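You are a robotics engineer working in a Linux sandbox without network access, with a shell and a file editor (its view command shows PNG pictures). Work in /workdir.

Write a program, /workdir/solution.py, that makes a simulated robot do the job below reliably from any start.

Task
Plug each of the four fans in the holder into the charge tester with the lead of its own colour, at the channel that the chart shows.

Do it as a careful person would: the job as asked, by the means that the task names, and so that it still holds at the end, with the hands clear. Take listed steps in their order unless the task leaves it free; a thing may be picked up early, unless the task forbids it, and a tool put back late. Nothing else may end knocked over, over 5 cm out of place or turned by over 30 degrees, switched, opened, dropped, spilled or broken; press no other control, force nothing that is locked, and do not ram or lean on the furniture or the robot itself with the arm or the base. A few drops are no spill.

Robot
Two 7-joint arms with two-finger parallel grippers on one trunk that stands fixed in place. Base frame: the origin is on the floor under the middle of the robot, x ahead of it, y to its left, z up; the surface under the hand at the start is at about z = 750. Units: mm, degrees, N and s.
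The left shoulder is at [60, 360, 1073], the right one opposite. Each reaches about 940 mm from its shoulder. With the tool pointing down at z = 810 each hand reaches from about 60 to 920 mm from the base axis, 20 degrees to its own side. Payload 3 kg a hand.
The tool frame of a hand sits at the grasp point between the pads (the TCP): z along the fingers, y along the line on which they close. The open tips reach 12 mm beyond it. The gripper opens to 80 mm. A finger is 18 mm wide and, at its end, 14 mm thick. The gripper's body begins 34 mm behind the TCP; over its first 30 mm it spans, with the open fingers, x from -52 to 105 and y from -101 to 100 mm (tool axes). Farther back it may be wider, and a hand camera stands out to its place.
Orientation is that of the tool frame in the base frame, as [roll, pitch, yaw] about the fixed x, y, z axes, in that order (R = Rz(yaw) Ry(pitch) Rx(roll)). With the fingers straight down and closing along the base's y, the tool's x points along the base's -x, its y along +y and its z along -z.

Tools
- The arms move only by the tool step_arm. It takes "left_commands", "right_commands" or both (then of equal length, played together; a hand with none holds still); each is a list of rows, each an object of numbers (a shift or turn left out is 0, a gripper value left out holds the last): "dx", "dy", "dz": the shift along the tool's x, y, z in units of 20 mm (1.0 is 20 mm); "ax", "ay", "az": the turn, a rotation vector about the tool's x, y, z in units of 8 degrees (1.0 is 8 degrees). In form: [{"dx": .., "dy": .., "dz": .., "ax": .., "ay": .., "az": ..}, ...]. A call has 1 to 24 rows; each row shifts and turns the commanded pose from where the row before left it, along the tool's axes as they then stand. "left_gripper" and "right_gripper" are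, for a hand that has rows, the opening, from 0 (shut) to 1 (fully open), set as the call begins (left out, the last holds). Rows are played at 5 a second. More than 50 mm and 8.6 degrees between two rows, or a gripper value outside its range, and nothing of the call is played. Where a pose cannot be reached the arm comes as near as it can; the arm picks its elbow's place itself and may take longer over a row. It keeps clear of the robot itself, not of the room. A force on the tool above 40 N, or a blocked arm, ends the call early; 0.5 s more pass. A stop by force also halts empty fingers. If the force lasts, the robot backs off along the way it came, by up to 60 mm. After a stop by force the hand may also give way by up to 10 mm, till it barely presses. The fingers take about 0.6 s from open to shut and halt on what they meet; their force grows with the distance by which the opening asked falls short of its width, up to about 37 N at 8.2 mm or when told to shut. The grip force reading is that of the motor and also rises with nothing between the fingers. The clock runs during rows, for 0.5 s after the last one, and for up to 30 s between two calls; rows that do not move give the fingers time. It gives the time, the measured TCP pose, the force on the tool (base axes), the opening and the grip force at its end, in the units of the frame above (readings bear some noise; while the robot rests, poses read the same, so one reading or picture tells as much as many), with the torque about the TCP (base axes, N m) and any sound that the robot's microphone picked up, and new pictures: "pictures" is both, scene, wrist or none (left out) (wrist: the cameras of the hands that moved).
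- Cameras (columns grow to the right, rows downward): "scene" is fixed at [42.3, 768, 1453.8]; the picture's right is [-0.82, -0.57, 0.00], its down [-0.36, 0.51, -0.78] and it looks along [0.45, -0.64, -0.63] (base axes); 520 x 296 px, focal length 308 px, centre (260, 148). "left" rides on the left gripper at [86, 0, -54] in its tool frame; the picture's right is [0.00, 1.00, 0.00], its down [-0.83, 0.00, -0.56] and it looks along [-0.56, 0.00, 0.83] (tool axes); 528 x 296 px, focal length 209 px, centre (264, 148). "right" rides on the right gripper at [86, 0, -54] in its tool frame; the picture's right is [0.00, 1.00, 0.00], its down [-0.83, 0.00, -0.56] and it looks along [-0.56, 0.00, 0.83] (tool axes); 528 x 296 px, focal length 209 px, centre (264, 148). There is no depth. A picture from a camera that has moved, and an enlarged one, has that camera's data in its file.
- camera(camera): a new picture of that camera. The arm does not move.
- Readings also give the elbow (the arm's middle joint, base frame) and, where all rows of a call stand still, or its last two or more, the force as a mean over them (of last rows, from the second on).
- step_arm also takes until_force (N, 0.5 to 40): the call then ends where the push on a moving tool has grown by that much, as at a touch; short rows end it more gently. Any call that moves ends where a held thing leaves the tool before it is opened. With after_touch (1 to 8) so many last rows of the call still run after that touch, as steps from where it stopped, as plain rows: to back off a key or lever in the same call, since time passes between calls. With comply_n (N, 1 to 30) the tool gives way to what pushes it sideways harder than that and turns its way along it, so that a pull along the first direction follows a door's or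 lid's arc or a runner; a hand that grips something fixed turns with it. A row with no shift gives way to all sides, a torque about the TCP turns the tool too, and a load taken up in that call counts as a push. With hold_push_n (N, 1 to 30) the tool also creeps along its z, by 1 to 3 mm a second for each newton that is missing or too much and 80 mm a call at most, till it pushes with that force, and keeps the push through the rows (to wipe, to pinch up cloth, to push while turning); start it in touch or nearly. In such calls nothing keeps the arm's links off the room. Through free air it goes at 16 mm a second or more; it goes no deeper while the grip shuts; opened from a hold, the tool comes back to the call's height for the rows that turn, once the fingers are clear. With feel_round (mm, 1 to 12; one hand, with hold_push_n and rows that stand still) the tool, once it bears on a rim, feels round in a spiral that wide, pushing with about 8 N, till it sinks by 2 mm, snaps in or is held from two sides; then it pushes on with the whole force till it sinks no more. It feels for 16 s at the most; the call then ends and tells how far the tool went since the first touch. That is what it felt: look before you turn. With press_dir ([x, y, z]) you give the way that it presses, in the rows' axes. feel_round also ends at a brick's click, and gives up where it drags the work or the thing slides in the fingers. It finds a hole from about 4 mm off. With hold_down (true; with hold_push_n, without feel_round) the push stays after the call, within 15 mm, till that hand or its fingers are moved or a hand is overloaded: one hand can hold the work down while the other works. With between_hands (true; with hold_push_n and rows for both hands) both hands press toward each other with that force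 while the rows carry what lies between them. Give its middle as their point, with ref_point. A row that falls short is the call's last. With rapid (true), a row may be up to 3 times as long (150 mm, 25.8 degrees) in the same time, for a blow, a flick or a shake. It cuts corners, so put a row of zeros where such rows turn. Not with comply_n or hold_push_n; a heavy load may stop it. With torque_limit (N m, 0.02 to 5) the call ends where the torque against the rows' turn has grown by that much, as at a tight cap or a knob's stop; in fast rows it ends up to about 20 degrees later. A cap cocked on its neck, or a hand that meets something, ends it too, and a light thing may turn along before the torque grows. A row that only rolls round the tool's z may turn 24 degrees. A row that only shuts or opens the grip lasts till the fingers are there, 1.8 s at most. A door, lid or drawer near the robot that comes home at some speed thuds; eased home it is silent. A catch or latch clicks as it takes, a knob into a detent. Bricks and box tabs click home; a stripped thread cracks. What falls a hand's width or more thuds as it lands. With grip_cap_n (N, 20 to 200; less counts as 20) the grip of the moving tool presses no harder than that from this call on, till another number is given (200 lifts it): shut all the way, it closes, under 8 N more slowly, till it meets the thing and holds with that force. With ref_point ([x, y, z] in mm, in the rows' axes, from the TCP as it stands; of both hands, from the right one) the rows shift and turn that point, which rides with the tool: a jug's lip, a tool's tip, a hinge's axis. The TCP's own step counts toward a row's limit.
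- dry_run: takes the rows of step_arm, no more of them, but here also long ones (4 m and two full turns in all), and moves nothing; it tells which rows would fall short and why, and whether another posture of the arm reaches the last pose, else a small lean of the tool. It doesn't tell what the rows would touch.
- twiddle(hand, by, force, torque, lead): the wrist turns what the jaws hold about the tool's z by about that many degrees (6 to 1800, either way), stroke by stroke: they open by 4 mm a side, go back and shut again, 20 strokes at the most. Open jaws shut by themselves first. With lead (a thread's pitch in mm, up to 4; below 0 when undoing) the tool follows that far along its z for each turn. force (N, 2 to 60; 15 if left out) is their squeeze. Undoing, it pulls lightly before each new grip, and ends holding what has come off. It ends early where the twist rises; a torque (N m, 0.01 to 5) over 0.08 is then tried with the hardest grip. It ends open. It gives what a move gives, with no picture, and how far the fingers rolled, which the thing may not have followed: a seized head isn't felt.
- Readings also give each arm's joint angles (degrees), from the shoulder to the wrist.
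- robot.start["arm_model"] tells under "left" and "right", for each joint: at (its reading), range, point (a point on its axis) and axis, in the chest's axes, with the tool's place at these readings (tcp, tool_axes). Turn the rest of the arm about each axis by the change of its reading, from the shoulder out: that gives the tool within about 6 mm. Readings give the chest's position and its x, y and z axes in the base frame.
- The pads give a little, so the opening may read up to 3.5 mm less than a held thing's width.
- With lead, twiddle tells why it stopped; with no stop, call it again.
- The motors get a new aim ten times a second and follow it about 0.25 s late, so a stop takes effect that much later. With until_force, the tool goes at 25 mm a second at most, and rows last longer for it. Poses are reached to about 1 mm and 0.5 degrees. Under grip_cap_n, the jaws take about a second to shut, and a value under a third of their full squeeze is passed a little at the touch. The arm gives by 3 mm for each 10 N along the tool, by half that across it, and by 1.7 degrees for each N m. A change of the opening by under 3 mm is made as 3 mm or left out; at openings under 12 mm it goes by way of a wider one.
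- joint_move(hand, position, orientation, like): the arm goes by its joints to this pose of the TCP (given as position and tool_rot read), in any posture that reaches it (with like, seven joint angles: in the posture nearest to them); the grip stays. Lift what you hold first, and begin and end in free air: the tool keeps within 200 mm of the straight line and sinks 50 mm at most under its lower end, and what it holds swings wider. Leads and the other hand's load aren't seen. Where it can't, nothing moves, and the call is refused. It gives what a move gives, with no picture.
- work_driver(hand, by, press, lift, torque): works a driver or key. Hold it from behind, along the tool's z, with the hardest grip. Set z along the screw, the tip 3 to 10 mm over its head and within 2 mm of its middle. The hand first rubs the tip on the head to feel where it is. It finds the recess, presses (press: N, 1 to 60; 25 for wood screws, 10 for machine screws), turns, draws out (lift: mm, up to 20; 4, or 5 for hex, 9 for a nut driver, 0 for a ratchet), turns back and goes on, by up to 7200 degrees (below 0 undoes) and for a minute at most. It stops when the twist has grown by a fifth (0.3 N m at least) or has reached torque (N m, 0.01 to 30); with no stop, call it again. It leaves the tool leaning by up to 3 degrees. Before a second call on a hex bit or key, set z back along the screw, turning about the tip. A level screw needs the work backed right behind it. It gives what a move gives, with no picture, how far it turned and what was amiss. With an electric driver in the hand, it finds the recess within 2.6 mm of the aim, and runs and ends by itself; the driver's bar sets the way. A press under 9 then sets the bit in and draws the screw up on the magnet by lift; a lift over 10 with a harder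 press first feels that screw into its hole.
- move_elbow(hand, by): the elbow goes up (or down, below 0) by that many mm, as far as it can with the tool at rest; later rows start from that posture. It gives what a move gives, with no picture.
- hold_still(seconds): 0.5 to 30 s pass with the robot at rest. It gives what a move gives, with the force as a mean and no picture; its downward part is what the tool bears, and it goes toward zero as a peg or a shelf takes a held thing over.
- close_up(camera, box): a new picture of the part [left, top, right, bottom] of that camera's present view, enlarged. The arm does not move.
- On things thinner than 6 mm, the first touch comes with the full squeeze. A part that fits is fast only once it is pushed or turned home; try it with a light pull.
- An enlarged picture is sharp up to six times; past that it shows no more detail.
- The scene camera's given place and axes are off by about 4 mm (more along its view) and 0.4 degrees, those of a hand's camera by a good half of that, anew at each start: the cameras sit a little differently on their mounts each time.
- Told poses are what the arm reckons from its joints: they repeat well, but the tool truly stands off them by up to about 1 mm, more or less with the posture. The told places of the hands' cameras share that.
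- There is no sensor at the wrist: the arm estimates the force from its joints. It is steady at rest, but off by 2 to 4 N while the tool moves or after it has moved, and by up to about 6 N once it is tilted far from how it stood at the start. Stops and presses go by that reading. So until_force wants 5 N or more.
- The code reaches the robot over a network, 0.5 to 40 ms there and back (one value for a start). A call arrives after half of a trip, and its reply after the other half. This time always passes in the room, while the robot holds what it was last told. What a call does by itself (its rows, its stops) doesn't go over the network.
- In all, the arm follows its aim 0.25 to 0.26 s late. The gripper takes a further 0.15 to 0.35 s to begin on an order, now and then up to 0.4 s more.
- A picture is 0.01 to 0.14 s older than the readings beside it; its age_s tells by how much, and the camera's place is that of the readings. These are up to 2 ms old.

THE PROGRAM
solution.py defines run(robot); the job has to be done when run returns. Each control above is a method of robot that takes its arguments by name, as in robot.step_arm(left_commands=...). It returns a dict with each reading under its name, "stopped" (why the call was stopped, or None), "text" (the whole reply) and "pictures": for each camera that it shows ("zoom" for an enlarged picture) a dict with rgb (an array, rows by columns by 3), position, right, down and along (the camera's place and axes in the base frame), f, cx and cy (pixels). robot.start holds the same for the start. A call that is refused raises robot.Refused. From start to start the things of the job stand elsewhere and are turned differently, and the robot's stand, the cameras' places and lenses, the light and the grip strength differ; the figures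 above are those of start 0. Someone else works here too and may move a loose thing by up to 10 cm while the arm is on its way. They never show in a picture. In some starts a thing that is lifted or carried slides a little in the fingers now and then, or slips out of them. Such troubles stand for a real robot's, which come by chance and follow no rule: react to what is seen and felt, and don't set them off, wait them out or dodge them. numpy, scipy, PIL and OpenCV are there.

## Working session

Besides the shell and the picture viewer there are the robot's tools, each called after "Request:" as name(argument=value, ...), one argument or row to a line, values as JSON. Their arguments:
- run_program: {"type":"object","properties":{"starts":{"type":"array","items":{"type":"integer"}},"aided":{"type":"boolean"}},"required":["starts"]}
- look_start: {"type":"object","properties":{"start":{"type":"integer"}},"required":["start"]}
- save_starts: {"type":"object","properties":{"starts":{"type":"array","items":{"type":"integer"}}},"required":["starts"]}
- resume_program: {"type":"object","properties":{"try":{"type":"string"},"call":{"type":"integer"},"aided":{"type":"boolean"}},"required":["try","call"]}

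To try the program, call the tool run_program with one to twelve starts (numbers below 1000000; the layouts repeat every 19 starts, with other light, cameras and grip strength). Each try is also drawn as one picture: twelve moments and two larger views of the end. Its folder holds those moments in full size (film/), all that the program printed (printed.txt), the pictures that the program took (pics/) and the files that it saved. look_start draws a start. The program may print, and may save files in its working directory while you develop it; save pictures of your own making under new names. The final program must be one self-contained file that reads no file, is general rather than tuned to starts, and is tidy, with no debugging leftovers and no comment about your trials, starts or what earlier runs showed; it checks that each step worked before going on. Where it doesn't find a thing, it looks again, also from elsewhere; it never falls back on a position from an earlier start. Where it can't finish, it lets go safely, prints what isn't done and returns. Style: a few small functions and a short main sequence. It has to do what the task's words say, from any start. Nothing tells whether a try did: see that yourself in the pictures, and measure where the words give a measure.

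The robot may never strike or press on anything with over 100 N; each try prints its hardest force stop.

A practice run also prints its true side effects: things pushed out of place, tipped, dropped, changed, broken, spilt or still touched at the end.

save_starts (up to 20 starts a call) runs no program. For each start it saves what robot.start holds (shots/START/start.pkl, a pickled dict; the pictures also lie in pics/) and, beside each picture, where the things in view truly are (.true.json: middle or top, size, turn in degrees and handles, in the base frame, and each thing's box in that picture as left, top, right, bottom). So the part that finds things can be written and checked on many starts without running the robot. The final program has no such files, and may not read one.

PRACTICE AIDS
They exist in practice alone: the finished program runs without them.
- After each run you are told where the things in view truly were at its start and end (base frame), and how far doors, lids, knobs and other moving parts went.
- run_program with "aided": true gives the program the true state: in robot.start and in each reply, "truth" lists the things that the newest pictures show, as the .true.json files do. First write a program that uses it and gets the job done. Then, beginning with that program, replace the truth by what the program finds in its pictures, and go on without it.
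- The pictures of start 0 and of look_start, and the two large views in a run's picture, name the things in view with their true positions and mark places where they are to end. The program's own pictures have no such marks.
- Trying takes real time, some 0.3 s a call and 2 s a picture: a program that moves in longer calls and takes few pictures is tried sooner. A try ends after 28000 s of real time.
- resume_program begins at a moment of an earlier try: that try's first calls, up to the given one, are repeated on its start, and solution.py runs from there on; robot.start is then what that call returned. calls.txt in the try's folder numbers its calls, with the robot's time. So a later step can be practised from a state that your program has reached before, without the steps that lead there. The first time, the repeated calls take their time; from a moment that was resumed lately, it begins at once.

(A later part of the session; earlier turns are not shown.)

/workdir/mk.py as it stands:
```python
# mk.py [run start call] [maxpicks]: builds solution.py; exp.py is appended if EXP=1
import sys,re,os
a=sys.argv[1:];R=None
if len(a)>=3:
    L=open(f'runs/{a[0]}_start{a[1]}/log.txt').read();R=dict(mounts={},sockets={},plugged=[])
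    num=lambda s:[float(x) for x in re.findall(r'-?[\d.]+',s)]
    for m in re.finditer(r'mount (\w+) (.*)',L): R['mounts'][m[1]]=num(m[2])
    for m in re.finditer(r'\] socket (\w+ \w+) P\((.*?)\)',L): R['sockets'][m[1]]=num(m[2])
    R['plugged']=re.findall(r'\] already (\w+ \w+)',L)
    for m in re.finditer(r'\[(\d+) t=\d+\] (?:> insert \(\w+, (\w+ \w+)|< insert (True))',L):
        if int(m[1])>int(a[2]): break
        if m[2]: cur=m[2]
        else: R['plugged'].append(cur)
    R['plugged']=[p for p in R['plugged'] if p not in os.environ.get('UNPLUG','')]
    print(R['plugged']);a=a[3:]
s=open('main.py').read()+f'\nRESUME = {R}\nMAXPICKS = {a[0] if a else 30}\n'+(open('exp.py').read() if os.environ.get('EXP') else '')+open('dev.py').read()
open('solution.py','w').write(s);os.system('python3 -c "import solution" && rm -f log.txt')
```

```bash
cd /workdir; sed -n 420,790p main.py
```

```text
    (width, height), along = kind.port, np.linspace(-0.8, 0.8, 5)
    steps = []
    for sign in (-1, 1):
        steps.append(level(sign * (width + gap), height * along) - level(sign * (width - gap), height * along))
        steps.append(level(width * along, sign * (height + gap)) - level(width * along, sign * (height - gap)))
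    return (np.mean(steps, 0) + np.min(steps, 0)) / 2


def find_row(picture, middle, kind):
    """The four evenly spaced sockets near a point, from left to right."""
    points = grid(middle, 90, 240, 1)
    score = cv2.dilate(np.maximum(socket_score(picture, points, 0, kind, 1.4), 0), np.ones((3, 3)))
    lefts, best = kind.pitch * np.array([1.5, 0.5, -0.5, -1.5]), None
    for heading in np.arange(-30, 31):
        shifts = np.round(Place(np.zeros(3), heading).at(0, lefts)[:, :2]).astype(int)
        total = sum(np.sqrt(np.roll(score, -shift, (0, 1))) for shift in shifts)[45:-45]
        if best is None or total.max() > best[0]:
            best = total.max(), Place(points[45:-45][peak(total)], heading)
    return [Place(point, best[1].heading) for point in best[1].at(0, lefts)]


def measure_socket(hand, socket, kind):
    """Puts a socket's place right by a close look at it; false if it isn't there."""
    hand.align(pose_at(socket, -30, 60, 0))
    points = grid(socket.point, 8, 8, 0.2)
    score = socket_score(hand.look_at(socket.point, 4), points, socket.heading, kind, 0.5)
    if score.max() > 0.15:
        socket.point = points[score > 0.9 * score.max()].mean(0)
    return score.max() > 0.15


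def measure_row(hand, row, kind):
    """The sockets of a row as measured from close by, or None. A row that misses one is tried shifted, too."""
    for shift in (0, -kind.pitch, kind.pitch):
        sockets = [Place(socket.at(0, shift), socket.heading) for socket in row]
        if all(measure_socket(hand, socket, kind) for socket in sockets):
            across = sockets[0].point - sockets[-1].point
            return [Place(socket.point, bearing(across) - 90) for socket in sockets]
    return None


def find_sockets(hand, kind):
    """The sockets of a station from left to right, and the tones of what is above them."""
    for x, y in ((480, 0), (560, 0), (480, 200), (480, -200), (420, 0)):
        hand.move(np.array([x, y + 115 + 215 * hand.outward, 1200, 0, 0]), opening=80)
        middle = spot_station(hand, kind)
        if middle is None:
            continue
        hand.swing(np.r_[middle + (-45, 0, 105), 0, 10])
        picture = hand.look_at(middle, 1.3)
        if sockets := measure_row(hand, find_row(picture, middle, kind), kind):
            table = middling(sample(picture, grid(np.r_[middle[0] - 60, middle[1], TABLE], 30, 100, 2)))
            tops = [middling(sample(picture, grid(socket.at(15, 0, 16), 6, 8, 1))) for socket in sockets]
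            return sockets, tone(unclipped(np.array([tops]), table)[0], table)
    raise Stuck(f'the sockets for the {kind.name} plugs were not found')


def digit_scores(ink):
    """How like each digit the last character in a patch of ink is."""
    glyphs = [glyph for glyph in blobs(ink) if glyph.any(1).sum() > 0.4 * len(ink) and glyph.sum() > 3 * len(ink) / 2]
    if len(glyphs) < 2:
        return None
    rows, columns = np.nonzero(max(glyphs, key=lambda glyph: np.nonzero(glyph)[1].mean()))
    half, middle = 0.26 * np.ptp(rows), (columns.min() + columns.max()) / 2
    patch = ink[rows.min():rows.max() + 1, max(round(middle - half), 0):round(middle + half) + 1]
    seen = cv2.resize(patch.astype(np.float32), (6, 7), interpolation=cv2.INTER_AREA).ravel()
    return {digit: np.corrcoef(seen, [c == '#' for c in art.replace(' ', '')])[0, 1] for digit, art in DIGITS.items()}


def chart_bars(rgb, paper):
    """The three long coloured bars of the chart, or None."""
    red, green, _ = np.moveaxis(rgb / (paper + 1), -1, 0)
    bars = blobs(opened((green < 0.7) | (red - green > 0.05), 5, 60))
    bars = [bar for bar in bars if bar.any(0).sum() > max(160, 6 * bar.any(1).sum())]
    bars = [bar for bar in bars if paper[bar].mean() > 0.8 * np.percentile(paper, 80)]
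    for three in combinations(bars, 3):
        columns = np.array([np.flatnonzero(bar.any(0))[[0, -1]] for bar in three])
        if np.ptp(columns, axis=0).max() < 0.15 * np.ptp(columns):
            return three
    return None


def read_chart(picture):
    """The channel of each colour: the number at the end of its bar. White gets the one left over."""
    rgb = cv2.resize(picture['rgb'][::-1, ::-1], None, fx=2, fy=2)
    paper = cv2.morphologyEx(rgb, cv2.MORPH_CLOSE, np.ones((35, 35), np.uint8))
    bars, darkness, scores = chart_bars(rgb, paper), 1 - rgb[..., 1] / (paper[..., 1] + 1), []
    for bar in bars or []:
        length, right = bar.any(0).sum(), np.flatnonzero(bar.any(0))[-1]
        row = np.nonzero(bar[:, right - 20:])[0].mean()
        top, bottom = max(int(row - 0.16 * length), 0), int(row + 0.06 * length)
        patch = darkness[top:bottom, right + 4:right + int(0.42 * length)]
        scores.append(digit_scores(patch > 0.55 * patch.max()) if patch.size else None)
    if not bars or None in scores:
        return None
    tones = np.array([tone(middling(rgb[bar]), middling(paper[bar])) for bar in bars]) + TONES['white']
    colours = name_colours(tones, ('pink', 'purple', 'black')) + ('white',)
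    channels = max(permutations(DIGITS), key=lambda order: sum(score[d] for score, d in zip(scores, order)))
    if all(score[d] == max(score.values()) > 0.4 for score, d in zip(scores, channels)):
        return dict(zip(colours, channels))
    return None


def find_chart(hand, socket):
    """Looks for the chart behind the tester until it reads clearly."""
    for left, up, zoom in ((-20, 290, 1.6), (40, 320, 1.4), (-120, 320, 1.4), (160, 320, 1.4), (0, 380, 1.2)):
        hand.move(pose_at(socket, 20, up, 30, left))
        channels = read_chart(hand.look_at(socket.at(305, left, 95), zoom))
        if channels:
            return channels
    raise Stuck('the chart could not be read')


# ---------------------------------------------------------------- plugs on the table

@lru_cache(maxsize=None)
def plug_pattern(kind, heading, lean, step):
    """Weights that sum a colour's share to about 1 on a plug of it and to little anywhere else."""
    points = grid(np.zeros(3), RIM, RIM, step)
    levels = [Place(up * np.r_[lean, 0], heading).offsets(points) for up in (-1, 0, 1)]

    def outside(back, front, width):
        return np.min([np.maximum(np.maximum(back - ahead, ahead - front), abs(left) - width / 2)
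                       for ahead, left in levels], 0)

    half = kind.length / 2
    body = outside(-half, half, kind.width)
    inside = ramp(body, 0, -1)
    band = ramp(body, 0, 1) * ramp(body, 4, 3) * (outside(-40, 0, 7) > 0) * (outside(0, 40, kind.tip[1]) > 0.5)
    return (inside / inside.sum() - band / band.sum()).astype(np.float32)


def body_scores(view, colour, kind, points, headings, lean=(0, 0)):
    """How well a plug's body fits at each heading and each point of a grid, but for the grid's rim.

    Dark colours are tried at several levels, since sheen can make a plug as light as the shadow beside it.
    """
    strength, hidden = view.value(view.strengths[colour], points), view.value(view.cables_over(colour), points)
    levels = (0.24, 0.36, 0.55) if colour in ('black', 'purple') else (0.45,)
    levels = [ramp(strength, 0.8 * level, 1.25 * level) for level in levels]
    scores = []
    for heading in headings:
        pattern = plug_pattern(kind, heading, lean, round(points[1, 0, 0] - points[0, 0, 0], 1))
        seen = np.max([match(level, pattern) for level in levels], 0)
        scores.append(seen * (1 + np.minimum(match(hidden, np.maximum(pattern, 0)), 0.3)))
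    return np.array(scores)


@lru_cache(maxsize=None)
def outline_patterns(kind, heading, lean, step):
    """Weights along the edges of a plug's top and tip: those that run across it, and those that run along it."""
    def line(across, along, length):
        return ramp(abs(across), 1, 0.2) * (abs(along) < length / 2)

    points, half, (tip, tip_width) = grid(np.zeros(3), RIM, RIM, step), kind.length / 2, kind.tip
    ahead, left = Place(np.zeros(3), heading).offsets(points)
    tip_ahead, tip_left = Place(-0.8 * np.r_[lean, 0], heading).offsets(points)
    ends = line(ahead - half, left, kind.width - 2) + line(tip_ahead - half - tip, tip_left, tip_width)
    sides = (line(abs(left) - kind.width / 2, ahead, kind.length)
             + line(abs(tip_left) - tip_width / 2, tip_ahead - half - tip / 2, tip))
    return [(pattern / pattern.sum()).astype(np.float32) for pattern in (ends, sides)]


def outline_scores(view, kind, points, headings, lean):
    """How well a plug's outline lies on sharp edges, which soft shadows and sheen don't have."""
    tops = points + 1.3 * np.r_[lean, 0]
    slopes, scores = np.stack([view.value(slope, tops) for slope in view.slopes], -1), []
    for heading in headings:
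        edges = ramp(np.linalg.norm(slopes @ turned(heading)[:2, :2], axis=-2), 0.02, 0.1).astype(np.float32)
        patterns = outline_patterns(kind, heading, lean, view.step)
        scores.append(np.mean([match(edges[..., i], patterns[i]) for i in (0, 1)], 0))
    return np.array(scores)


def cable_score(view, colour, kind, plug):
    """Near 1 where a cable leaves at the back of a plug and none goes on from its tip."""
    radius, angle = np.mgrid[4:24:2, -0.7:0.7:0.04]
    along, across = kind.length / 2 + radius * np.cos(angle), radius * np.sin(angle)
    behind, ahead = (ramp(view.value(view.strengths[colour], plug.at(way, across)).max(1), 0.2, 0.55).mean()
                     for way in (-along, along + kind.tip[0]))
    return behind - ahead


def foreign_score(view, colour, kind, plug):
    """Near 1 where a plug's body is mostly of other colours, more than cables across it would make it."""
    along, across = np.mgrid[-0.45:0.46:0.05, -0.4:0.41:0.1]
    body = plug.at(along * kind.length, across * kind.width)
    return ramp(view.value(view.others(colour), body).mean(), 0.3, 0.8)


def fit_plug(view, colour, kind, plug, turns, reach):
    """The score and place of the plug that fits a view best, near a guess."""
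    near = np.r_[plug.point[:2], view.points[0, 0, 2]]
    lean = tuple(np.round((kind.height / 2 - 1) * (near - view.camera)[:2] / (view.camera - near)[2]))
    headings = plug.heading + turns
    points = grid(near, RIM + reach, RIM + reach, view.step)
    scores = (0.35 * body_scores(view, colour, kind, points, headings, lean)
              + 0.5 * outline_scores(view, kind, points, headings, lean))
    best, row, column = peak(scores)
    plug = Place(grid(near, reach, reach, view.step)[row, column], headings[best])
    score = scores.max() + 0.15 * cable_score(view, colour, kind, plug) - 0.35 * foreign_score(view, colour, kind, plug)
    return score, plug


def fit_either_way(view, end, plug, turns, reach):
    """The best fit of an end's plug, lying flat or, as is less likely, standing on its edge."""
    flat, upright = (fit_plug(view, end.colour, kind, plug, turns, reach) for kind in (end.kind, end.kind.on_edge()))
    return flat if flat[0] > upright[0] - 0.1 else (upright[0] - 0.1, upright[1])


def plug_guesses(view, end, allowed):
    """The few places in the allowed part of a view that look most like the plug of an end."""
    headings, points = np.arange(0, 180, 15), view.points[::2, ::2]
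    scores = body_scores(view, end.colour, end.kind, points, headings)
    points = points[RIM // 2:-RIM // 2, RIM // 2:-RIM // 2]
    best, guesses = scores.max(0) * view.value(allowed, points), []
    for row, column in np.argwhere((best > 0.35) & (best == cv2.dilate(best, np.ones((9, 9))))):
        for turn in (0, 180):
            guess = Place(points[row, column], end.unwound(headings[scores[:, row, column].argmax()] + turn))
            if all(np.linalg.norm(guess.point - decoy) > 12 for decoy in end.decoys):
                guesses.append((0.7 * best[row, column] + 0.3 * cable_score(view, end.colour, end.kind, guess), guess))
    return [guess for score, guess in sorted(guesses, key=lambda guess: -guess[0])[:6] if score > 0.35]


def find_plug(view, end, allowed, ends):
    """Where the plug of an end lies, or None. The lead's other plug, while loose, fits the other kind better."""
    other = next(other for other in ends if other.socket is end.far_socket)
    fits, turns = [], np.arange(-12, 13, 4)
    for guess in plug_guesses(view, end, allowed):
        score, plug = fit_either_way(view, end, guess, turns, 15)
        if not other.plugged:
            score -= 3 * max(fit_plug(view, end.colour, other.kind, guess, turns, 15)[0] - score - 0.08, 0)
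        fits.append((score - 0.25 * ramp(np.linalg.norm(plug.point - end.far_socket.point), 280, 160), plug))
    score, plug = max(fits, key=lambda fit: fit[0], default=(0, None))
    return plug if score > 0.62 else None


def cable_places(view, colour, allowed):
    """Places all along the fairly straight stretches of a cable, each with the way that it runs there."""
    cable = cv2.GaussianBlur(view.cables[colour], (0, 0), 1.5)
    x, y = np.gradient(cable)
    cos, sin, total = (cv2.GaussianBlur(image, (0, 0), 6) for image in (x * x - y * y, 2 * x * y, x * x + y * y))
    found = allowed & (cable > 0.55) & (np.hypot(cos, sin) > 0.75 * total)
    headings = np.degrees(np.arctan2(sin, cos)) / 2 + 90
    return [Place(point, heading) for point, heading in zip(view.points[found][::13], headings[found][::13])]


# ---------------------------------------------------------------- choosing a grasp

def opening_for(kind, grasp):
    return kind.length + kind.tip[0] + 12 if grasp.pinch else kind.width + 8


def standing(tips, yaw, tilt):
    """The pose at which the fingertips stand on the table at a point."""
    pose = np.array([0, 0, 0, yaw, tilt], float)
    axes = tool_axes(pose)
    pose[:3] = np.r_[tips[:2], TABLE + 9 * abs(axes[2, 0])] - 12 * axes[:, 2]
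    return pose


def grasp_pose(plug, kind, grasp):
    """The pose at which the fingertips stand on the table beside a plug."""
    yaw = plug.heading + grasp.turn
    if not grasp.pinch:
        return standing(plug.at(-0.07 * kind.length), yaw, grasp.tilt)
    middle = Place(plug.at(kind.tip[0] / 2), yaw)
    return standing(middle.at(np.sign(grasp.tilt) * (4 - abs(grasp.tilt) / 7.5)), yaw, grasp.tilt)


def home_pose(end, grasp):
    """The pose at which a plug that was taken from the table is right in its socket."""
    home = Place(end.socket.at(-end.kind.length / 2), end.socket.heading)
    return grasp_pose(home, end.kind, grasp) + (SOCKET_HEIGHT - end.kind.height / 2) * UP


@lru_cache(maxsize=None)
def underside(opening):
    """Points on the underside of the hand, in the tool's axes."""
    def sheet(x, y, z):
        return [(a, b, z) for a in np.linspace(*x, 5) for b in np.linspace(*y, int(np.ptp(y) / 8) + 2)]

    half = opening / 2
    fingers = [sheet((-9, 9), (side * half, side * (half + thick)), z)
               for side in (-1, 1) for thick, z in ((14, 12), (16, -6), (21, -15), (26, -25))]
    body = sheet((-18, 18), (-100, 100), -35) + sheet((-30, 30), (-100, 100), -70)
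    wrist = [sheet((-54, -18), (-17, 17), z) for z in range(-45, -120, -10)]
    camera = sheet((18, 100), (-45, 45), -49)
    return np.array(sum(fingers + wrist, body + camera))


def station_front(ends, kind):
    sockets = [end.socket for end in ends if end.kind is kind]
    return Place(np.mean([socket.point for socket in sockets], 0), sockets[0].heading)


class Room:
    """A survey of the table before one station: what lies on it and how high things stand."""

    def __init__(self, hand, ends, kind, left=0.0):
        self.hand, self.ends = hand, ends
        front, left = station_front(ends, kind), left + 50 * hand.outward
        hand.swing(pose_at(front, -80, 205, -28, left))
        hand.align(pose_at(front, -80, 205, -28, left), opening=0)
        pictures = [hand.look(), hand.look([104, 30, 424, 210])]
        self.view = TopView(pictures, np.r_[front.at(-130, left)[:2], TABLE + 4], 220, 340, 1)
        self.heights = np.zeros(self.view.shown.shape)
        for kind in (SMALL, WIDE):
            for back, half, height in kind.blocks:
                self.raise_box(self.heights, station_front(ends, kind), back, 180, half, height)
        fans, tester = (station_front(ends, kind) for kind in (SMALL, WIDE))
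        between = Place((fans.point + tester.point) / 2, fans.heading)
        self.raise_box(self.heights, between, 0, 180, np.linalg.norm(fans.point - between.point), 20)
        self.add_bulky_things()

    def raise_box(self, heights, place, back, front, half, height):
        ahead, left = place.offsets(self.view.points)
        np.maximum(heights, height * ((ahead > back) & (ahead < front) & (abs(left) < half)), out=heights)

    def add_bulky_things(self):
        """Finds the table's outline, and counts whatever is broad and stands on it as in the way."""
        unlike = self.view.covered | ~self.view.shown
        broad = sum((part for part in blobs(opened(unlike, 23, 23)) if part.sum() > 2500), np.zeros_like(unlike))
        beyond = cv2.morphologyEx(broad.astype(np.uint8), cv2.MORPH_CLOSE, np.ones((1, 241), np.uint8))
        bare, outline = opened(~unlike & (beyond == 0), 5, 5), np.zeros_like(beyond)
        for part in blobs(grown(bare, 13))[:1]:
            cv2.fillConvexPoly(outline, cv2.convexHull(cv2.findNonZero(bare * part)), 1)
        upright = cv2.dilate(outline, np.ones((121, 1), np.uint8), anchor=(0, 120)) > 0
        bulky = opened(broad & self.view.shown & upright & ~grown(self.heights > 0, 41), 23, 23)
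        self.table = upright & (self.heights == 0) & ~grown(bulky, 25)
        self.heights = np.maximum(self.heights, 70.0 * bulky)

    def with_plugs(self, more):
        """The heights of things when some more ends are in their sockets."""
        heights = self.heights.copy()
        for end in [end for end in self.ends if end.plugged] + more:
            self.raise_box(heights, end.socket, -end.kind.length - 20, 0, end.kind.width / 2 + 4, SOCKET_HEIGHT + 5)
        return heights.astype(np.float32)

    def admits(self, pose, opening, heights):
        """Whether the hand can come down to a pose."""
        points = pose[:3] + underside(opening) @ tool_axes(pose).T
        below = self.view.value(heights, points)[0]
        body = underside(opening)[:, 2] < -30
        return not np.any(((below > 0) | body) & (points[:, 2] < TABLE + below + 2))

    def clutter(self, place, colour, opening):
        """How much of other leads lies between the fingers or where they come down, in square cm."""
        points = place.at(*np.mgrid[-10:10, -opening / 2 - 12:opening / 2 + 12])
        return self.view.value(self.view.others(colour), points).sum() / 100

    def grasps(self, plug, end, heights, pinch):
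        """The grasps of one sort for which there is room round a plug, the handiest first."""
        if pinch:
            ways = product((-90, 90, -270, 270), (0, -8, 8, -16, 16), (-15, 15, -25, 25, -35, -45))
        else:
            ways = ((turn, 0, -tilt if turn else tilt) for turn in (0, -180, 180) for tilt in (end.kind.tilt, 15, 25))
        found = []
        for turn, skew, tilt in ways:
            grasp = Grasp(pinch, turn + skew, tilt)
            pose = grasp_pose(plug, end.kind, grasp)
            handy = abs(pose[3]) <= 100 if pinch else -200 < self.hand.outward * pose[3] < 150
            if handy and self.admits(pose, opening_for(end.kind, grasp), heights):
                cost = abs(tilt) + 2 * abs(skew) + 40 * (abs(turn) == 180) + 25 * end.misses.count(grasp)
                found.append((cost + 100 * (not self.hand.reaches(pose + HOVER * UP)), grasp))
        return [grasp for _, grasp in sorted(found, key=lambda item: item[0])]

    def grasp_for(self, plug, end, pinch):
        """The handiest grasp of one sort that the arm can carry out, or None."""
        for grasp in self.grasps(plug, end, self.with_plugs([]), pinch)[:12]:
```

```bash
cd /workdir; sed -n 790,1130p main.py; ps aux | grep t8 | head; cat /tmp/bash_jobs.1000/5119be0b8a04/cmd* 2>/dev/null; ls /tmp/bash_jobs.1000/5119be0b8a04/
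```

```text
        for grasp in self.grasps(plug, end, self.with_plugs([]), pinch)[:12]:
            pose = grasp_pose(plug, end.kind, grasp)
            onward = [] if pinch else [pose + 40 * UP, home_pose(end, grasp)]
            if self.hand.can_follow([pose + HOVER * UP, pose] + onward):
                return grasp
        return None

    def cable_grasp(self, end, near):
        """A pose and an opening at which the fingers can take the cable of an end close to a point, or None."""
        heights, found = self.with_plugs([]), []
        for place in cable_places(self.view, end.colour, self.table):
            distance = np.linalg.norm((place.point - near)[:2])
            if not 32 < distance < 260 or np.linalg.norm(place.point - end.far_socket.point) < 130:
                continue
            distance += 100 * sum(np.linalg.norm(place.point - decoy) < 25 for decoy in end.decoys)
            for skew, tilt in product((0, -30, 30, -60, 60), (0, 15, 25, -20)):
                yaw, opening = (place.heading + skew + 90) % 180 - 90, 20 + 0.65 * abs(skew)
                pose = standing(place.point, yaw, tilt)
                if self.hand.reaches(pose + HOVER * UP) and self.admits(pose, opening, heights):
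                    clutter = self.clutter(Place(place.point, yaw), end.colour, opening)
                    found.append((distance + abs(skew) + abs(tilt) + 150 * clutter, pose, opening))
        for _, pose, opening in sorted(found, key=lambda item: item[0])[:12]:
            if self.hand.can_follow([pose + HOVER * UP, pose]):
                return pose, opening
        return None

    def overlap(self, points, earlier, margin):
        """How far some points are inside the stretch that the lead of an end will cover once it is in."""
        return np.maximum(margin - self.hand.outward * earlier.socket.offsets(points)[1], 0)

    def free_spot(self, end, plugs):
        """A clear place to lay a plug, from which it can be taken by its sides when its turn comes.

        With each try that has failed, the lead is drawn out further, so that it comes to lie flat.
        """
        view, plug = self.view, plugs[end]
        busy = np.maximum(view.others(end.colour), grown(~self.table, 51)).astype(np.float32)
        points = view.points[::8, ::8].reshape(-1, 3)
        cost = view.value(1500 * cv2.blur(busy, (48, 48)) + 800 * cv2.GaussianBlur(busy, (0, 0), 8), points)[0]
        cost += 0.5 * np.linalg.norm(points - plug.point, axis=-1) + np.maximum(end.socket.offsets(points)[0] + 160, 0)
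        cost += 2 * np.maximum(300 - np.linalg.norm((points - self.hand.shoulder)[:, :2], axis=-1), 0)
        spans, span = (np.linalg.norm(where - end.far_socket.point, axis=-1) for where in (points, plug.point))
        cost += 1.5 * np.maximum(min(span + 50 * end.tries, LEAD_SPAN) - spans, 0) + 1000 * (spans > LEAD_SPAN)
        earlier = list(plugs)[:list(plugs).index(end)]
        if earlier:
            cost += 4 * self.overlap(points, earlier[-1], 60)
        anchor = Place(plug.point, bearing(end.far_socket.at(-130) - plug.point)).at(300)
        for other in plugs.values():
            if other is not plug:
                cost += 4 * np.maximum(35 - distance_to_lines(other.point, anchor, points), 0)
                cost += 12 * np.maximum(55 - np.linalg.norm(points - other.point, axis=-1), 0)
        heights = self.with_plugs(earlier)
        for point in points[np.argsort(cost)[:1200]]:
            spot = Place(point, end.unwound(bearing(point - anchor)))
            grasps = self.grasps(Place(point + (12, 0, 0), spot.heading), end, heights, False)
            if self.hand.reaches(np.r_[point + (-10, 0, HOVER + 8), 0, 0]) and any(g.turn == 0 for g in grasps):
                return spot
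        return plug


# ---------------------------------------------------------------- handling a plug

def touch_down(hand, pose):
    """Lowers the hand till it touches, at about a pose, and eases off; false if it met something higher."""
    if not (hand.move(pose + 35 * UP) and hand.align(pose + 10 * UP, step=5, until_force=10)):
        return False
    hand.move(pose - 2 * UP, step=0.8, until_force=5)
    hand.move(hand.pose + 1 * UP)
    return hand.pose[2] < pose[2] + 7.5


def stroke_down(hand, pose, kind):
    """Slides the fingers down a plug's sides, from as high as they find it, so that it lies flat between them
    even where its cable tips it. False if something is in their way."""
    hand.move(pose + 35 * UP)
    for height in (kind.height + 1.5, 0.55 * kind.height):
        if not hand.align(pose + height * UP, step=4, until_force=10):
            break
        if hand.grip(kind.width - 1.5) > kind.width - 0.6 or height < kind.height:
            hand.move(pose - 6 * UP, step=0.8, until_force=18)
        if hand.pose[2] < pose[2] + 0.7 * kind.height:
            return True
        hand.grip(kind.width + 8)
    return False


def holds(hand, kind, grasp):
    if grasp.pinch:
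        return kind.length - 3.5 < hand.width < kind.length + kind.tip[0] + 3
    return kind.height - 2 < hand.width < kind.width + 2


def holds_square(hand, kind):
    return kind.width - 2.2 < hand.width < kind.width + 0.6


def pick(hand, end, guess, grasp):
    """Takes a last close look at a plug and grips it; gives its place, or None."""
    kind = end.kind
    if not hand.move(grasp_pose(guess, kind, grasp) + HOVER * UP, opening=opening_for(kind, grasp)):
        return None
    view = TopView([hand.look_at(guess.point, 1.8)], np.r_[guess.point[:2], TABLE + kind.height / 2], 50, 50, 0.5)
    score, plug = fit_either_way(view, end, guess, np.arange(-12, 13, 2), 14)
    pose = grasp_pose(plug, kind, grasp)
    if score < 0.58:
        end.decoys.append(guess.point)
    elif touch_down(hand, pose) if grasp.pinch else stroke_down(hand, pose, kind):
        hand.grip(0)
        if holds(hand, kind, grasp):
            return plug
        hand.grip(opening_for(kind, grasp))
    return None


def topple(hand, kind, side):
    """Tips over the plug that stands on its edge between the fingers, with an upward sweep of one of them."""
    across = np.r_[side * hand.axes[:, 1], 0, 0]
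    start = hand.pose + (hand.grip(kind.width + 26) - kind.height - 1) / 2 * across + 0.4 * kind.width * UP
    if hand.move(start, step=5, until_force=10):
        hand.move(start + 0.7 * kind.width * (across + 0.7 * UP), step=1, until_force=10)


def lay(hand, end, spot, grasp):
    """Carries the plug in the hand to a spot and lets go of it there."""
    for tilt in (np.clip(grasp.tilt, -25, 25), grasp.tilt / 3, 0):
        pose = grasp_pose(spot, end.kind, Grasp(grasp.pinch, grasp.turn, tilt))
        if hand.reaches(pose + 40 * UP):
            break
    hand.move(np.r_[hand.pose[:2], max(hand.pose[2], pose[2] + 40), hand.pose[3:]], step=15)
    hand.move(np.r_[pose[:2], hand.pose[2], pose[3:]], step=15)
    touch_down(hand, pose)
    if holds(hand, end.kind, grasp) and hand.width < end.kind.height + 1:
        topple(hand, end.kind, (-1) ** end.tries)
    else:
        hand.grip(opening_for(end.kind, grasp))


def tug(hand, end, pose, opening):
    """Draws a plug that can't be gripped out into the open by its cable."""
    end.moves += 1
    end.misses.clear()
    end.decoys.append(np.r_[pose[:2], TABLE])
    goal = standing(end.socket.at(-180, end.socket.offsets(pose[:3])[1] - 50 * hand.outward), pose[3], 0)
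    if hand.move(pose + HOVER * UP, opening=opening) and touch_down(hand, pose):
        hand.grip(0)
        if hand.move(hand.pose + 15 * UP, step=5, until_force=10):
            hand.move(goal + 15 * UP, step=10, until_force=10)
        hand.grip(opening)


def carry(hand, end, home):
    """Brings the plug in the hand before its socket.

    On a way back along its own cable it swings wide, or the slack would coil up and twist the lead.
    """
    hand.move(hand.pose + 40 * UP, step=18)
    goal, path = Place(home[:3], end.socket.heading), []
    ahead, left = goal.offsets(hand.pose[:3])
    for out in np.arange(min(70 + 0.55 * hand.outward * left, 215), max(-ahead, 130), -10):
        wide = np.r_[goal.at(-out, 0.85 * left, 5), home[3:]]
        if hand.reaches(wide):
            path.append(wide)
            break
    path += [home - 60 * end.inward + 30 * UP, home - 35 * end.inward + 20 * UP]
    return not hand.reply['stopped'] and all(hand.move(pose, step=18) for pose in path)


def push(hand, end, rows, **options):
    hand.play([{}] * rows, hold_push_n=24, press_dir=(hand.axes.T @ end.inward[:3]).tolist(), **options)


def let_go(hand, end, grasp):
    """Leaves a plug in its socket."""
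    hand.grip(opening_for(end.kind, grasp))
    hand.move(hand.pose - 12 * end.inward + 45 * UP, step=12)


def insert(hand, end, plug, grasp):
    """Carries the plug in the hand to its socket and pushes it in; true if it snapped home."""
    kind, inward = end.kind, end.inward
    home = home_pose(end, grasp) + (hand.pose[2] - grasp_pose(plug, kind, grasp)[2]) * UP
    if not carry(hand, end, home):
        return False
    for spiral in (4, 7):
        if not (holds_square(hand, kind) and hand.move(home - 25 * inward, step=10)):
            return False
        hand.align(home - (kind.tip[0] + 3.5) * inward, step=4, until_force=12)
        hand.sounds.discard('snap')
        hand.move(home + 5 * inward, step=1, until_force=15)
        if 'snap' not in hand.sounds and holds_square(hand, kind):
            push(hand, end, 3, feel_round=spiral)
        if 'snap' not in hand.sounds and holds_square(hand, kind):
            push(hand, end, 8)
        if 'snap' in hand.sounds:
            let_go(hand, end, grasp)
            return True
        hand.move(hand.pose - 20 * inward, step=5)
    return False


def press_home(hand, end):
    """Grips a plug in its socket and pushes it fully home; false if the fingers find none there."""
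    grasp = Grasp(False, 0, end.kind.tilt)
    pose = home_pose(end, grasp) - 2 * end.inward + 2 * UP
    hand.move(pose - 10 * end.inward + 45 * UP, opening=opening_for(end.kind, grasp))
    hand.move(pose + 20 * UP)
    hand.move(pose, step=4, until_force=6)
    there = hand.grip(0) > end.kind.width - 2.2
    if holds_square(hand, end.kind):
        push(hand, end, 8)
    let_go(hand, end, grasp)
    return there


def handle(room, plugs, end, grasp, relocate):
    """Picks up the plug of an end and puts it in its socket or, failing that or if told so, on a free spot."""
    hand = room.hand
    plug = pick(hand, end, plugs[end], grasp)
    if plug is None:
        end.misses.append(grasp)
        return
    for other in room.ends:
        del other.decoys[:-2]
    end.moves += relocate
    end.tries += not relocate
    end.plugged = not relocate and holds_square(hand, end.kind) and insert(hand, end, plug, grasp)
    if not end.plugged and holds(hand, end.kind, grasp):
        lay(hand, end, room.free_spot(end, plugs), grasp)


def in_the_way(room, plugs, end):
    """Whether a plug has to be moved before the others go in, or else be buried or walled in by them."""
    plug, first = plugs[end], next(iter(plugs))
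    heights = room.with_plugs([other for other in plugs if other is not end])
    walled_in = not any(room.grasps(plug, end, heights, pinch) for pinch in (False, True))
    return end.moves < 2 and (walled_in or end is not first and room.overlap(plug.point, first, 35) > 0)


def next_move(room, plugs):
    """What is best done next with some plugs, as a function that does it, or None."""
    options = []
    for rank, (end, plug) in enumerate(plugs.items()):
        urgent = in_the_way(room, plugs, end)
        cost = rank / 2 - 6 if urgent else 3 * rank
        options.append((cost + 5 + 1.5 * end.moves, end, None, True))
        for pinch in (False, True):
            opening = opening_for(end.kind, Grasp(pinch, 0, 0))
            clutter = room.clutter(Place(plug.point, plug.heading + 90 * pinch), end.colour, opening)
            wear = end.tries + pinch * (1 + 1.5 * end.moves) + 2 * sum(miss.pinch == pinch for miss in end.misses)
            options.append((cost + 1.5 * clutter + wear, end, pinch, pinch or urgent and rank > 0))
    for _, end, pinch, relocate in sorted(options, key=lambda option: option[0]):
        if pinch is None and (hold := room.cable_grasp(end, plugs[end].point)):
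            return partial(tug, room.hand, end, *hold)
        if pinch is not None and (grasp := room.grasp_for(plugs[end], end, pinch)):
            return partial(handle, room, plugs, end, grasp, relocate)
    return None


def survey(hand, kind, ends, loose):
    """Looks for some loose plugs, from other places too if need be, and gives the next move or None.

    If none of them shows, a tug at a cable may bring one to light.
    """
    for left in (0, -120, 120, 0):
        room = Room(hand, ends, kind, left)
        plugs = {end: plug for end in loose if (plug := find_plug(room.view, end, room.table, ends))}
        if move := next_move(room, plugs):
            return move
    for end in loose:
        if end.moves < 6 and (hold := room.cable_grasp(end, end.socket.point)):
            del end.decoys[:-2]
            return partial(tug, hand, end, *hold)
    return None


def plug_in(hand, kind, ends):
    """Plugs in the loose ends of one kind, those nearest the other station first."""
    mine = sorted((end for end in ends if end.kind is kind), key=lambda end: end.socket.point[1] * hand.outward)
    for _ in range(30):
        loose = [end for end in mine if not end.plugged]
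        move = loose and survey(hand, kind, ends, loose)
        if not move:
            break
        move()
    hand.stow()


def press_all(hand, kind, ends):
    """Makes sure of the plugs of one kind: leads that were moved later may have tugged at them."""
    hand.swing(pose_at(station_front(ends, kind), -40, 110, 0))
    for end in ends:
        if end.kind is kind and end.plugged:
            end.plugged = press_home(hand, end)
    hand.stow()


def plan_ends(left, right):
    """Finds the sockets and reads the chart; gives the eight ends of the four leads."""
    left.stow()
    channels, _ = find_sockets(right, WIDE)
    chart = find_chart(right, channels[0])
    right.stow()
    fans, tones = find_sockets(left, SMALL)
    ends = []
    for colour, fan in zip(name_colours(tones, TONES), fans):
        channel = channels[chart[colour] - 1]
        ends += [End(colour, SMALL, fan, channel), End(colour, WIDE, channel, fan)]
    return ends


def do_job(left, right):
    """Gives the ends that are still loose."""
    left.calibrate()
    right.calibrate()
    ends = plan_ends(left, right)
    for _ in range(3):
        plug_in(left, SMALL, ends)
        plug_in(right, WIDE, ends)
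        left.sounds.clear()
        press_all(right, WIDE, ends)
        press_all(left, SMALL, ends)
        if all(end.plugged for end in ends) and 'pop' not in left.sounds:
            break
    return [end for end in ends if not end.plugged]


def run(robot):
    sounds = set()
    left, right = Hand(robot, 'left', sounds), Hand(robot, 'right', sounds)
    try:
        for end in do_job(left, right):
            print(f'Not done: the {end.kind.name} {end.colour} plug is not in its socket.')
    except (Stuck, robot.Refused) as trouble:
        print(f'Not done: {trouble}.')
        for hand in (left, right):
            hand.grip(40)
            hand.stow()
agent     8283  0.0  0.0   4320  2644 ?        S    01:01   0:00 grep t8
pid
stderr
stdout
waiter
```

```bash
cd /workdir; cat t8.py | head -60; for i in $(seq 1 55); do [ -f /tmp/bash_jobs.1000/5119be0b8a04/rc ] && break; sleep 10; done; tail -60 /tmp/bash_jobs.1000/5119be0b8a04/stdout
```

```text
# detection over all logged surveys
from t7 import *
from multiprocessing import Pool
def one(a):
    r,st,n=a;room,mine,T,pics=load(r,st,n);out=[]
    for e in mine:
        if f'{e.kind.name} {e.colour} plug' not in T: continue
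        p=M.find_plug(room.view,e,room.table,room.ends);q=tp(T,e);t=T[f'{e.kind.name} {e.colour} plug']
        ok=p and np.linalg.norm((p.point-q.point)[:2])<9 and (abs(M.wrapped(p.heading-q.heading))<13 or t['foot_top_z'][1]>761)
        out.append(None if ok else f"{r}:{st}:{n} {e.kind.name} {e.colour} {p and (p.point[:2],p.heading)} true {q.point[:2]} {q.heading} {t['foot_top_z']}")
    return out
if __name__=='__main__':
    cv2.setNumThreads(1)
    with Pool(2) as p: R=sum(p.map(one,list(surveys(sys.argv[1:])),8),[])
    print(len(R));print('\n'.join(x for x in R if x))
55
107 left {'blur': 1.3, 'noise': 4} NONE
225 left {'blur': 1.3, 'noise': 4} NONE
226 left {'blur': 1.3, 'noise': 4} NONE
806
030:26:240 wide black (([ 377., -124.]), (-101)) true [ 378.5 -124.5] -83.0 [750.0, 759.0]
030:33:79 small black (([458., 504.]), (78)) true [460.7 512.8] 84.0 [750.0, 759.0]
030:33:273 wide black (([387.,  -1.]), (-98)) true [387.5 -10.5] 84.0 [750.0, 759.0]
030:33:295 wide black (([387.,  -2.]), (-94)) true [387.6 -10.5] 85.0 [750.0, 759.0]
030:33:324 wide black (([387.,  -1.]), (-94)) true [387.6 -10.5] 85.0 [750.0, 759.0]
030:33:350 wide black (([350., -40.]), (-98)) true [349.5 -48.5] 84.0 [750.0, 759.0]
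030:33:373 wide black (([350., -40.]), (-98)) true [349.5 -48.5] 83.0 [750.0, 759.0]
030:33:405 wide black (([349., -39.]), (-101)) true [348.3 -48.4] 81.0 [750.0, 759.0]
```

```bash
cd /workdir; cp main.py main_v8.py; python3 mk.py; wc -l solution.py; cat dev.py | head -80; cat sm.py
```

```text
1245 solution.py


# ================================================================ development logging
import pickle, re, time, traceback
np.set_printoptions(precision=1, suppress=True, linewidth=220)
LOG = open('log.txt', 'w'); PICS = {}; TRUTH = {}; STATE = dict(n=0, t=0); DATA = []
def log(*a):
    print(f"[{STATE['n']} t={STATE['t']:.0f}]", *a, file=LOG, flush=True)
class Proxy:
    def __init__(self, robot):
        self._r = robot; self.Refused = robot.Refused; self.start = robot.start
        for t in robot.start.get('truth') or []: TRUTH[t['name']] = t
    def __getattr__(self, name):
        f = getattr(self._r, name)
        def call(**k):
            r = f(**k); STATE['n'] += 1; STATE['t'] = r.get('t', STATE['t'])
            for t in r.get('truth') or []: TRUTH[t['name']] = t
            heard = re.findall(r'heard: [^\n]*', r.get('text', ''))
            if name in ('step_arm', 'joint_move'):
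                s = k.get('hand') or ('left' if 'left_commands' in k else 'right')
                opts = {a: b for a, b in k.items() if not a.endswith('commands') and a != 'press_dir'}
                log('   .', name[0], s[0], len(k.get(s + '_commands', [])), np.array(r[s + '_position']), np.array(r[s + '_tool_rot']).round(), 'w', r[s + '_grip_width'],
                    'F', np.array(r[s + '_force']), 'q', np.array(r[s + '_joint angles']).round().astype(int), opts or '', (r['stopped'] or '')[:150], heard or '')
            elif name == 'dry_run' and 'every row' not in r['text']: log('   dry', r['text'][:200])
            if heard: log('HEARD', heard)
            return r
        return call
def true_plug(end):
    t = TRUTH.get(f'{end.kind.name} {end.colour} plug')
    if t is None: return None
    h = wrapped(t['yaw'] + 90)
    return Place(Place(np.array(t['centre'], float), h).at(-end.kind.tip[0] / 2), h), t
def err(plug, end):
    tp = true_plug(end)
    if tp is None or plug is None: return f'{plug} truth {tp and tp[1]}'
    p, t = tp
    return f"at {plug.point} h {plug.heading:.0f} err {((plug.point - p.point) @ turned(p.heading))[:2]} {wrapped(plug.heading - p.heading):.1f} z {t['foot_top_z']} tilt {t['tilt']}"
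def brief(x):
    if isinstance(x, End): return f'{x.kind.name} {x.colour}'
    if isinstance(x, Place): return f'P({x.point} {x.heading:.0f})'
    if isinstance(x, Kind): return x.name
    if isinstance(x, Hand): return x.side
    if isinstance(x, (list, tuple)): return '(' + ', '.join(map(brief, x)) + ')'
    if isinstance(x, (Room, TopView, dict)): return '~'
    return str(x)
def trace(name):
    f = globals().get(name)
    if f is None: return
    def g(*a, **k):
        log('>', name, brief(a), k or ''); r = f(*a, **k); log('<', name, brief(r)); return r
    globals()[name] = g
for _n in 'pick lay insert tug touch_down find_sockets find_chart press_home topple plug_in'.split(): trace(_n)
_pick = pick
def pick(*a):
    if STATE.get('picks', 0) >= MAXPICKS: raise RuntimeError('dev abort')
    r = _pick(*a); STATE['miss'] = 0 if r else STATE.get('miss', 0) + 1; STATE['picks'] = STATE.get('picks', 0) + 1
    if STATE['miss'] >= 7: raise RuntimeError('dev abort')
    return r
_look = Hand.look
def look(self, box=None):
    p = _look(self, box); key = f"{STATE['n']}{self.side[0]}"
    PICS[key] = dict(p, rgb=p['rgb'].astype(np.uint8), truth=dict(TRUTH), pose=self.pose.copy()); log('   pic', key, box and np.round(box)); return p
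Hand.look = look
_cal = Hand.calibrate
def cal(self):
    if RESUME: self.mount = np.array(RESUME['mounts'][self.side])
    else: _cal(self)
    log('mount', self.side, self.mount.round(2).tolist())
Hand.calibrate = cal
_find_plug = find_plug
def find_plug(view, end, *a):
    r = _find_plug(view, end, *a); log('  find', brief(end), err(r, end)); return r
_fit = fit_either_way
def fit_either_way(view, end, *a):
    r = _fit(view, end, *a)
    if view.step < 0.9: log('  fit %.2f' % r[0], err(r[1], end))
    return r
_plug_in0 = plug_in
def plug_in(hand, kind, ends):
    if RESUME and all(e.plugged for e in ends if e.kind is kind): return
import re,sys,glob
for d in sorted(glob.glob(f'runs/{sys.argv[1]}_*')):
    if len(sys.argv)>2 and d.split('start')[1] not in sys.argv[2:]: continue
    out=[];cur=None;miss=[];L=open(d+'/log.txt').read().split('\n');ins=False
    for l in L:
        m=re.match(r'\[(\d+) t=(\d+)\] (.*)',l)
        if not m:
            if l[:1]!=' ' and ('Error' in l or 'Stuck' in l): out.append(l[:100])
            continue
        n,t,x=m.groups()
        if x.startswith('  find'):
            if ' None truth' in x: out.append('NF:'+x.split()[1][0]+x.split()[2][:2])
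            else:
                e=re.search(r'err \[\s*(\S+)\s+(\S+?)\s*\] (\S+)',x)
                if e and (abs(float(e[1]))>12 or abs(float(e[2]))>9): out.append('WRONG:'+x.split()[1][0]+x.split()[2][:2])
        elif x.startswith('> pick'):
            k=re.search(r'(small|wide) (\w+), P\(\[\s*(\S+)\s+(\S+).*\] (\S+)\), Grasp\(pinch=(\w+), turn=(\S+), tilt=(\S+?)\)',x)
            out.append(f"|{n} {k[1][0]}{k[2][:2]}({float(k[3]):.0f},{float(k[4]):.0f},{k[5]}){'P' if k[6]=='True' else 'S' if k[7]=='0' else 'F'}{k[8]}")
        elif x.startswith('  fit'):
            if float(x.split()[1])<.7: out.append('fit'+x.split()[1])
        elif x.startswith('< pick None'): out.append('MISS')
        elif x.startswith('> lay'):
            k=re.search(r'P\(\[\s*(\S+)\s+(\S+)',x);out.append(f'>({float(k[1]):.0f},{float(k[2]):.0f})')
        elif x.startswith('> insert'): ins=0
        elif x.startswith('< insert'): out.append(('OK' if 'True' in x else 'FAIL')+'f'*ins)
        elif x.startswith('HEARD') and 'snap' not in x or 'pop' in x: out.append(x[6:30]) if x.startswith('HEARD') else None
        elif x.startswith('   . '):
            if 'feel_round' in x: ins+=1
            k=re.search(r'passed its limit at (\d+)',x)
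            if k: out.append(f'!{k[1]}N@{n}')
            elif re.search(r'stopped in row.*(left the|blocked|slip)',x): out.append(f'STOP@{n}')
        elif x.startswith('cpu'): out.append(f'|end {t}s cpu {float(x[4:]):.0f}')
        elif x.startswith('> tug'):
            k=re.search(r'(small|wide) (\w+), \[(.*)\]',x);out.append(f"|{n} TUG {k[1][0]}{k[2][:2]}({','.join('%.0f'%float(v) for v in k[3].split())})")
        elif x.startswith('> topple'): out.append('TOPPLE')
        elif x.startswith('< press_home'): out.append('ph' if 'True' in x else 'PH-NONE')
        elif x.startswith('INHAND'):
            k=re.search(r'tilt (\d+) h (\S+)',x)
            if abs(int(k[1])-90)>3: out.append('pitch'+k[1])
        elif x.startswith('NOTE'): out.append(x[5:])
    print(d[5:],' '.join(out))
```

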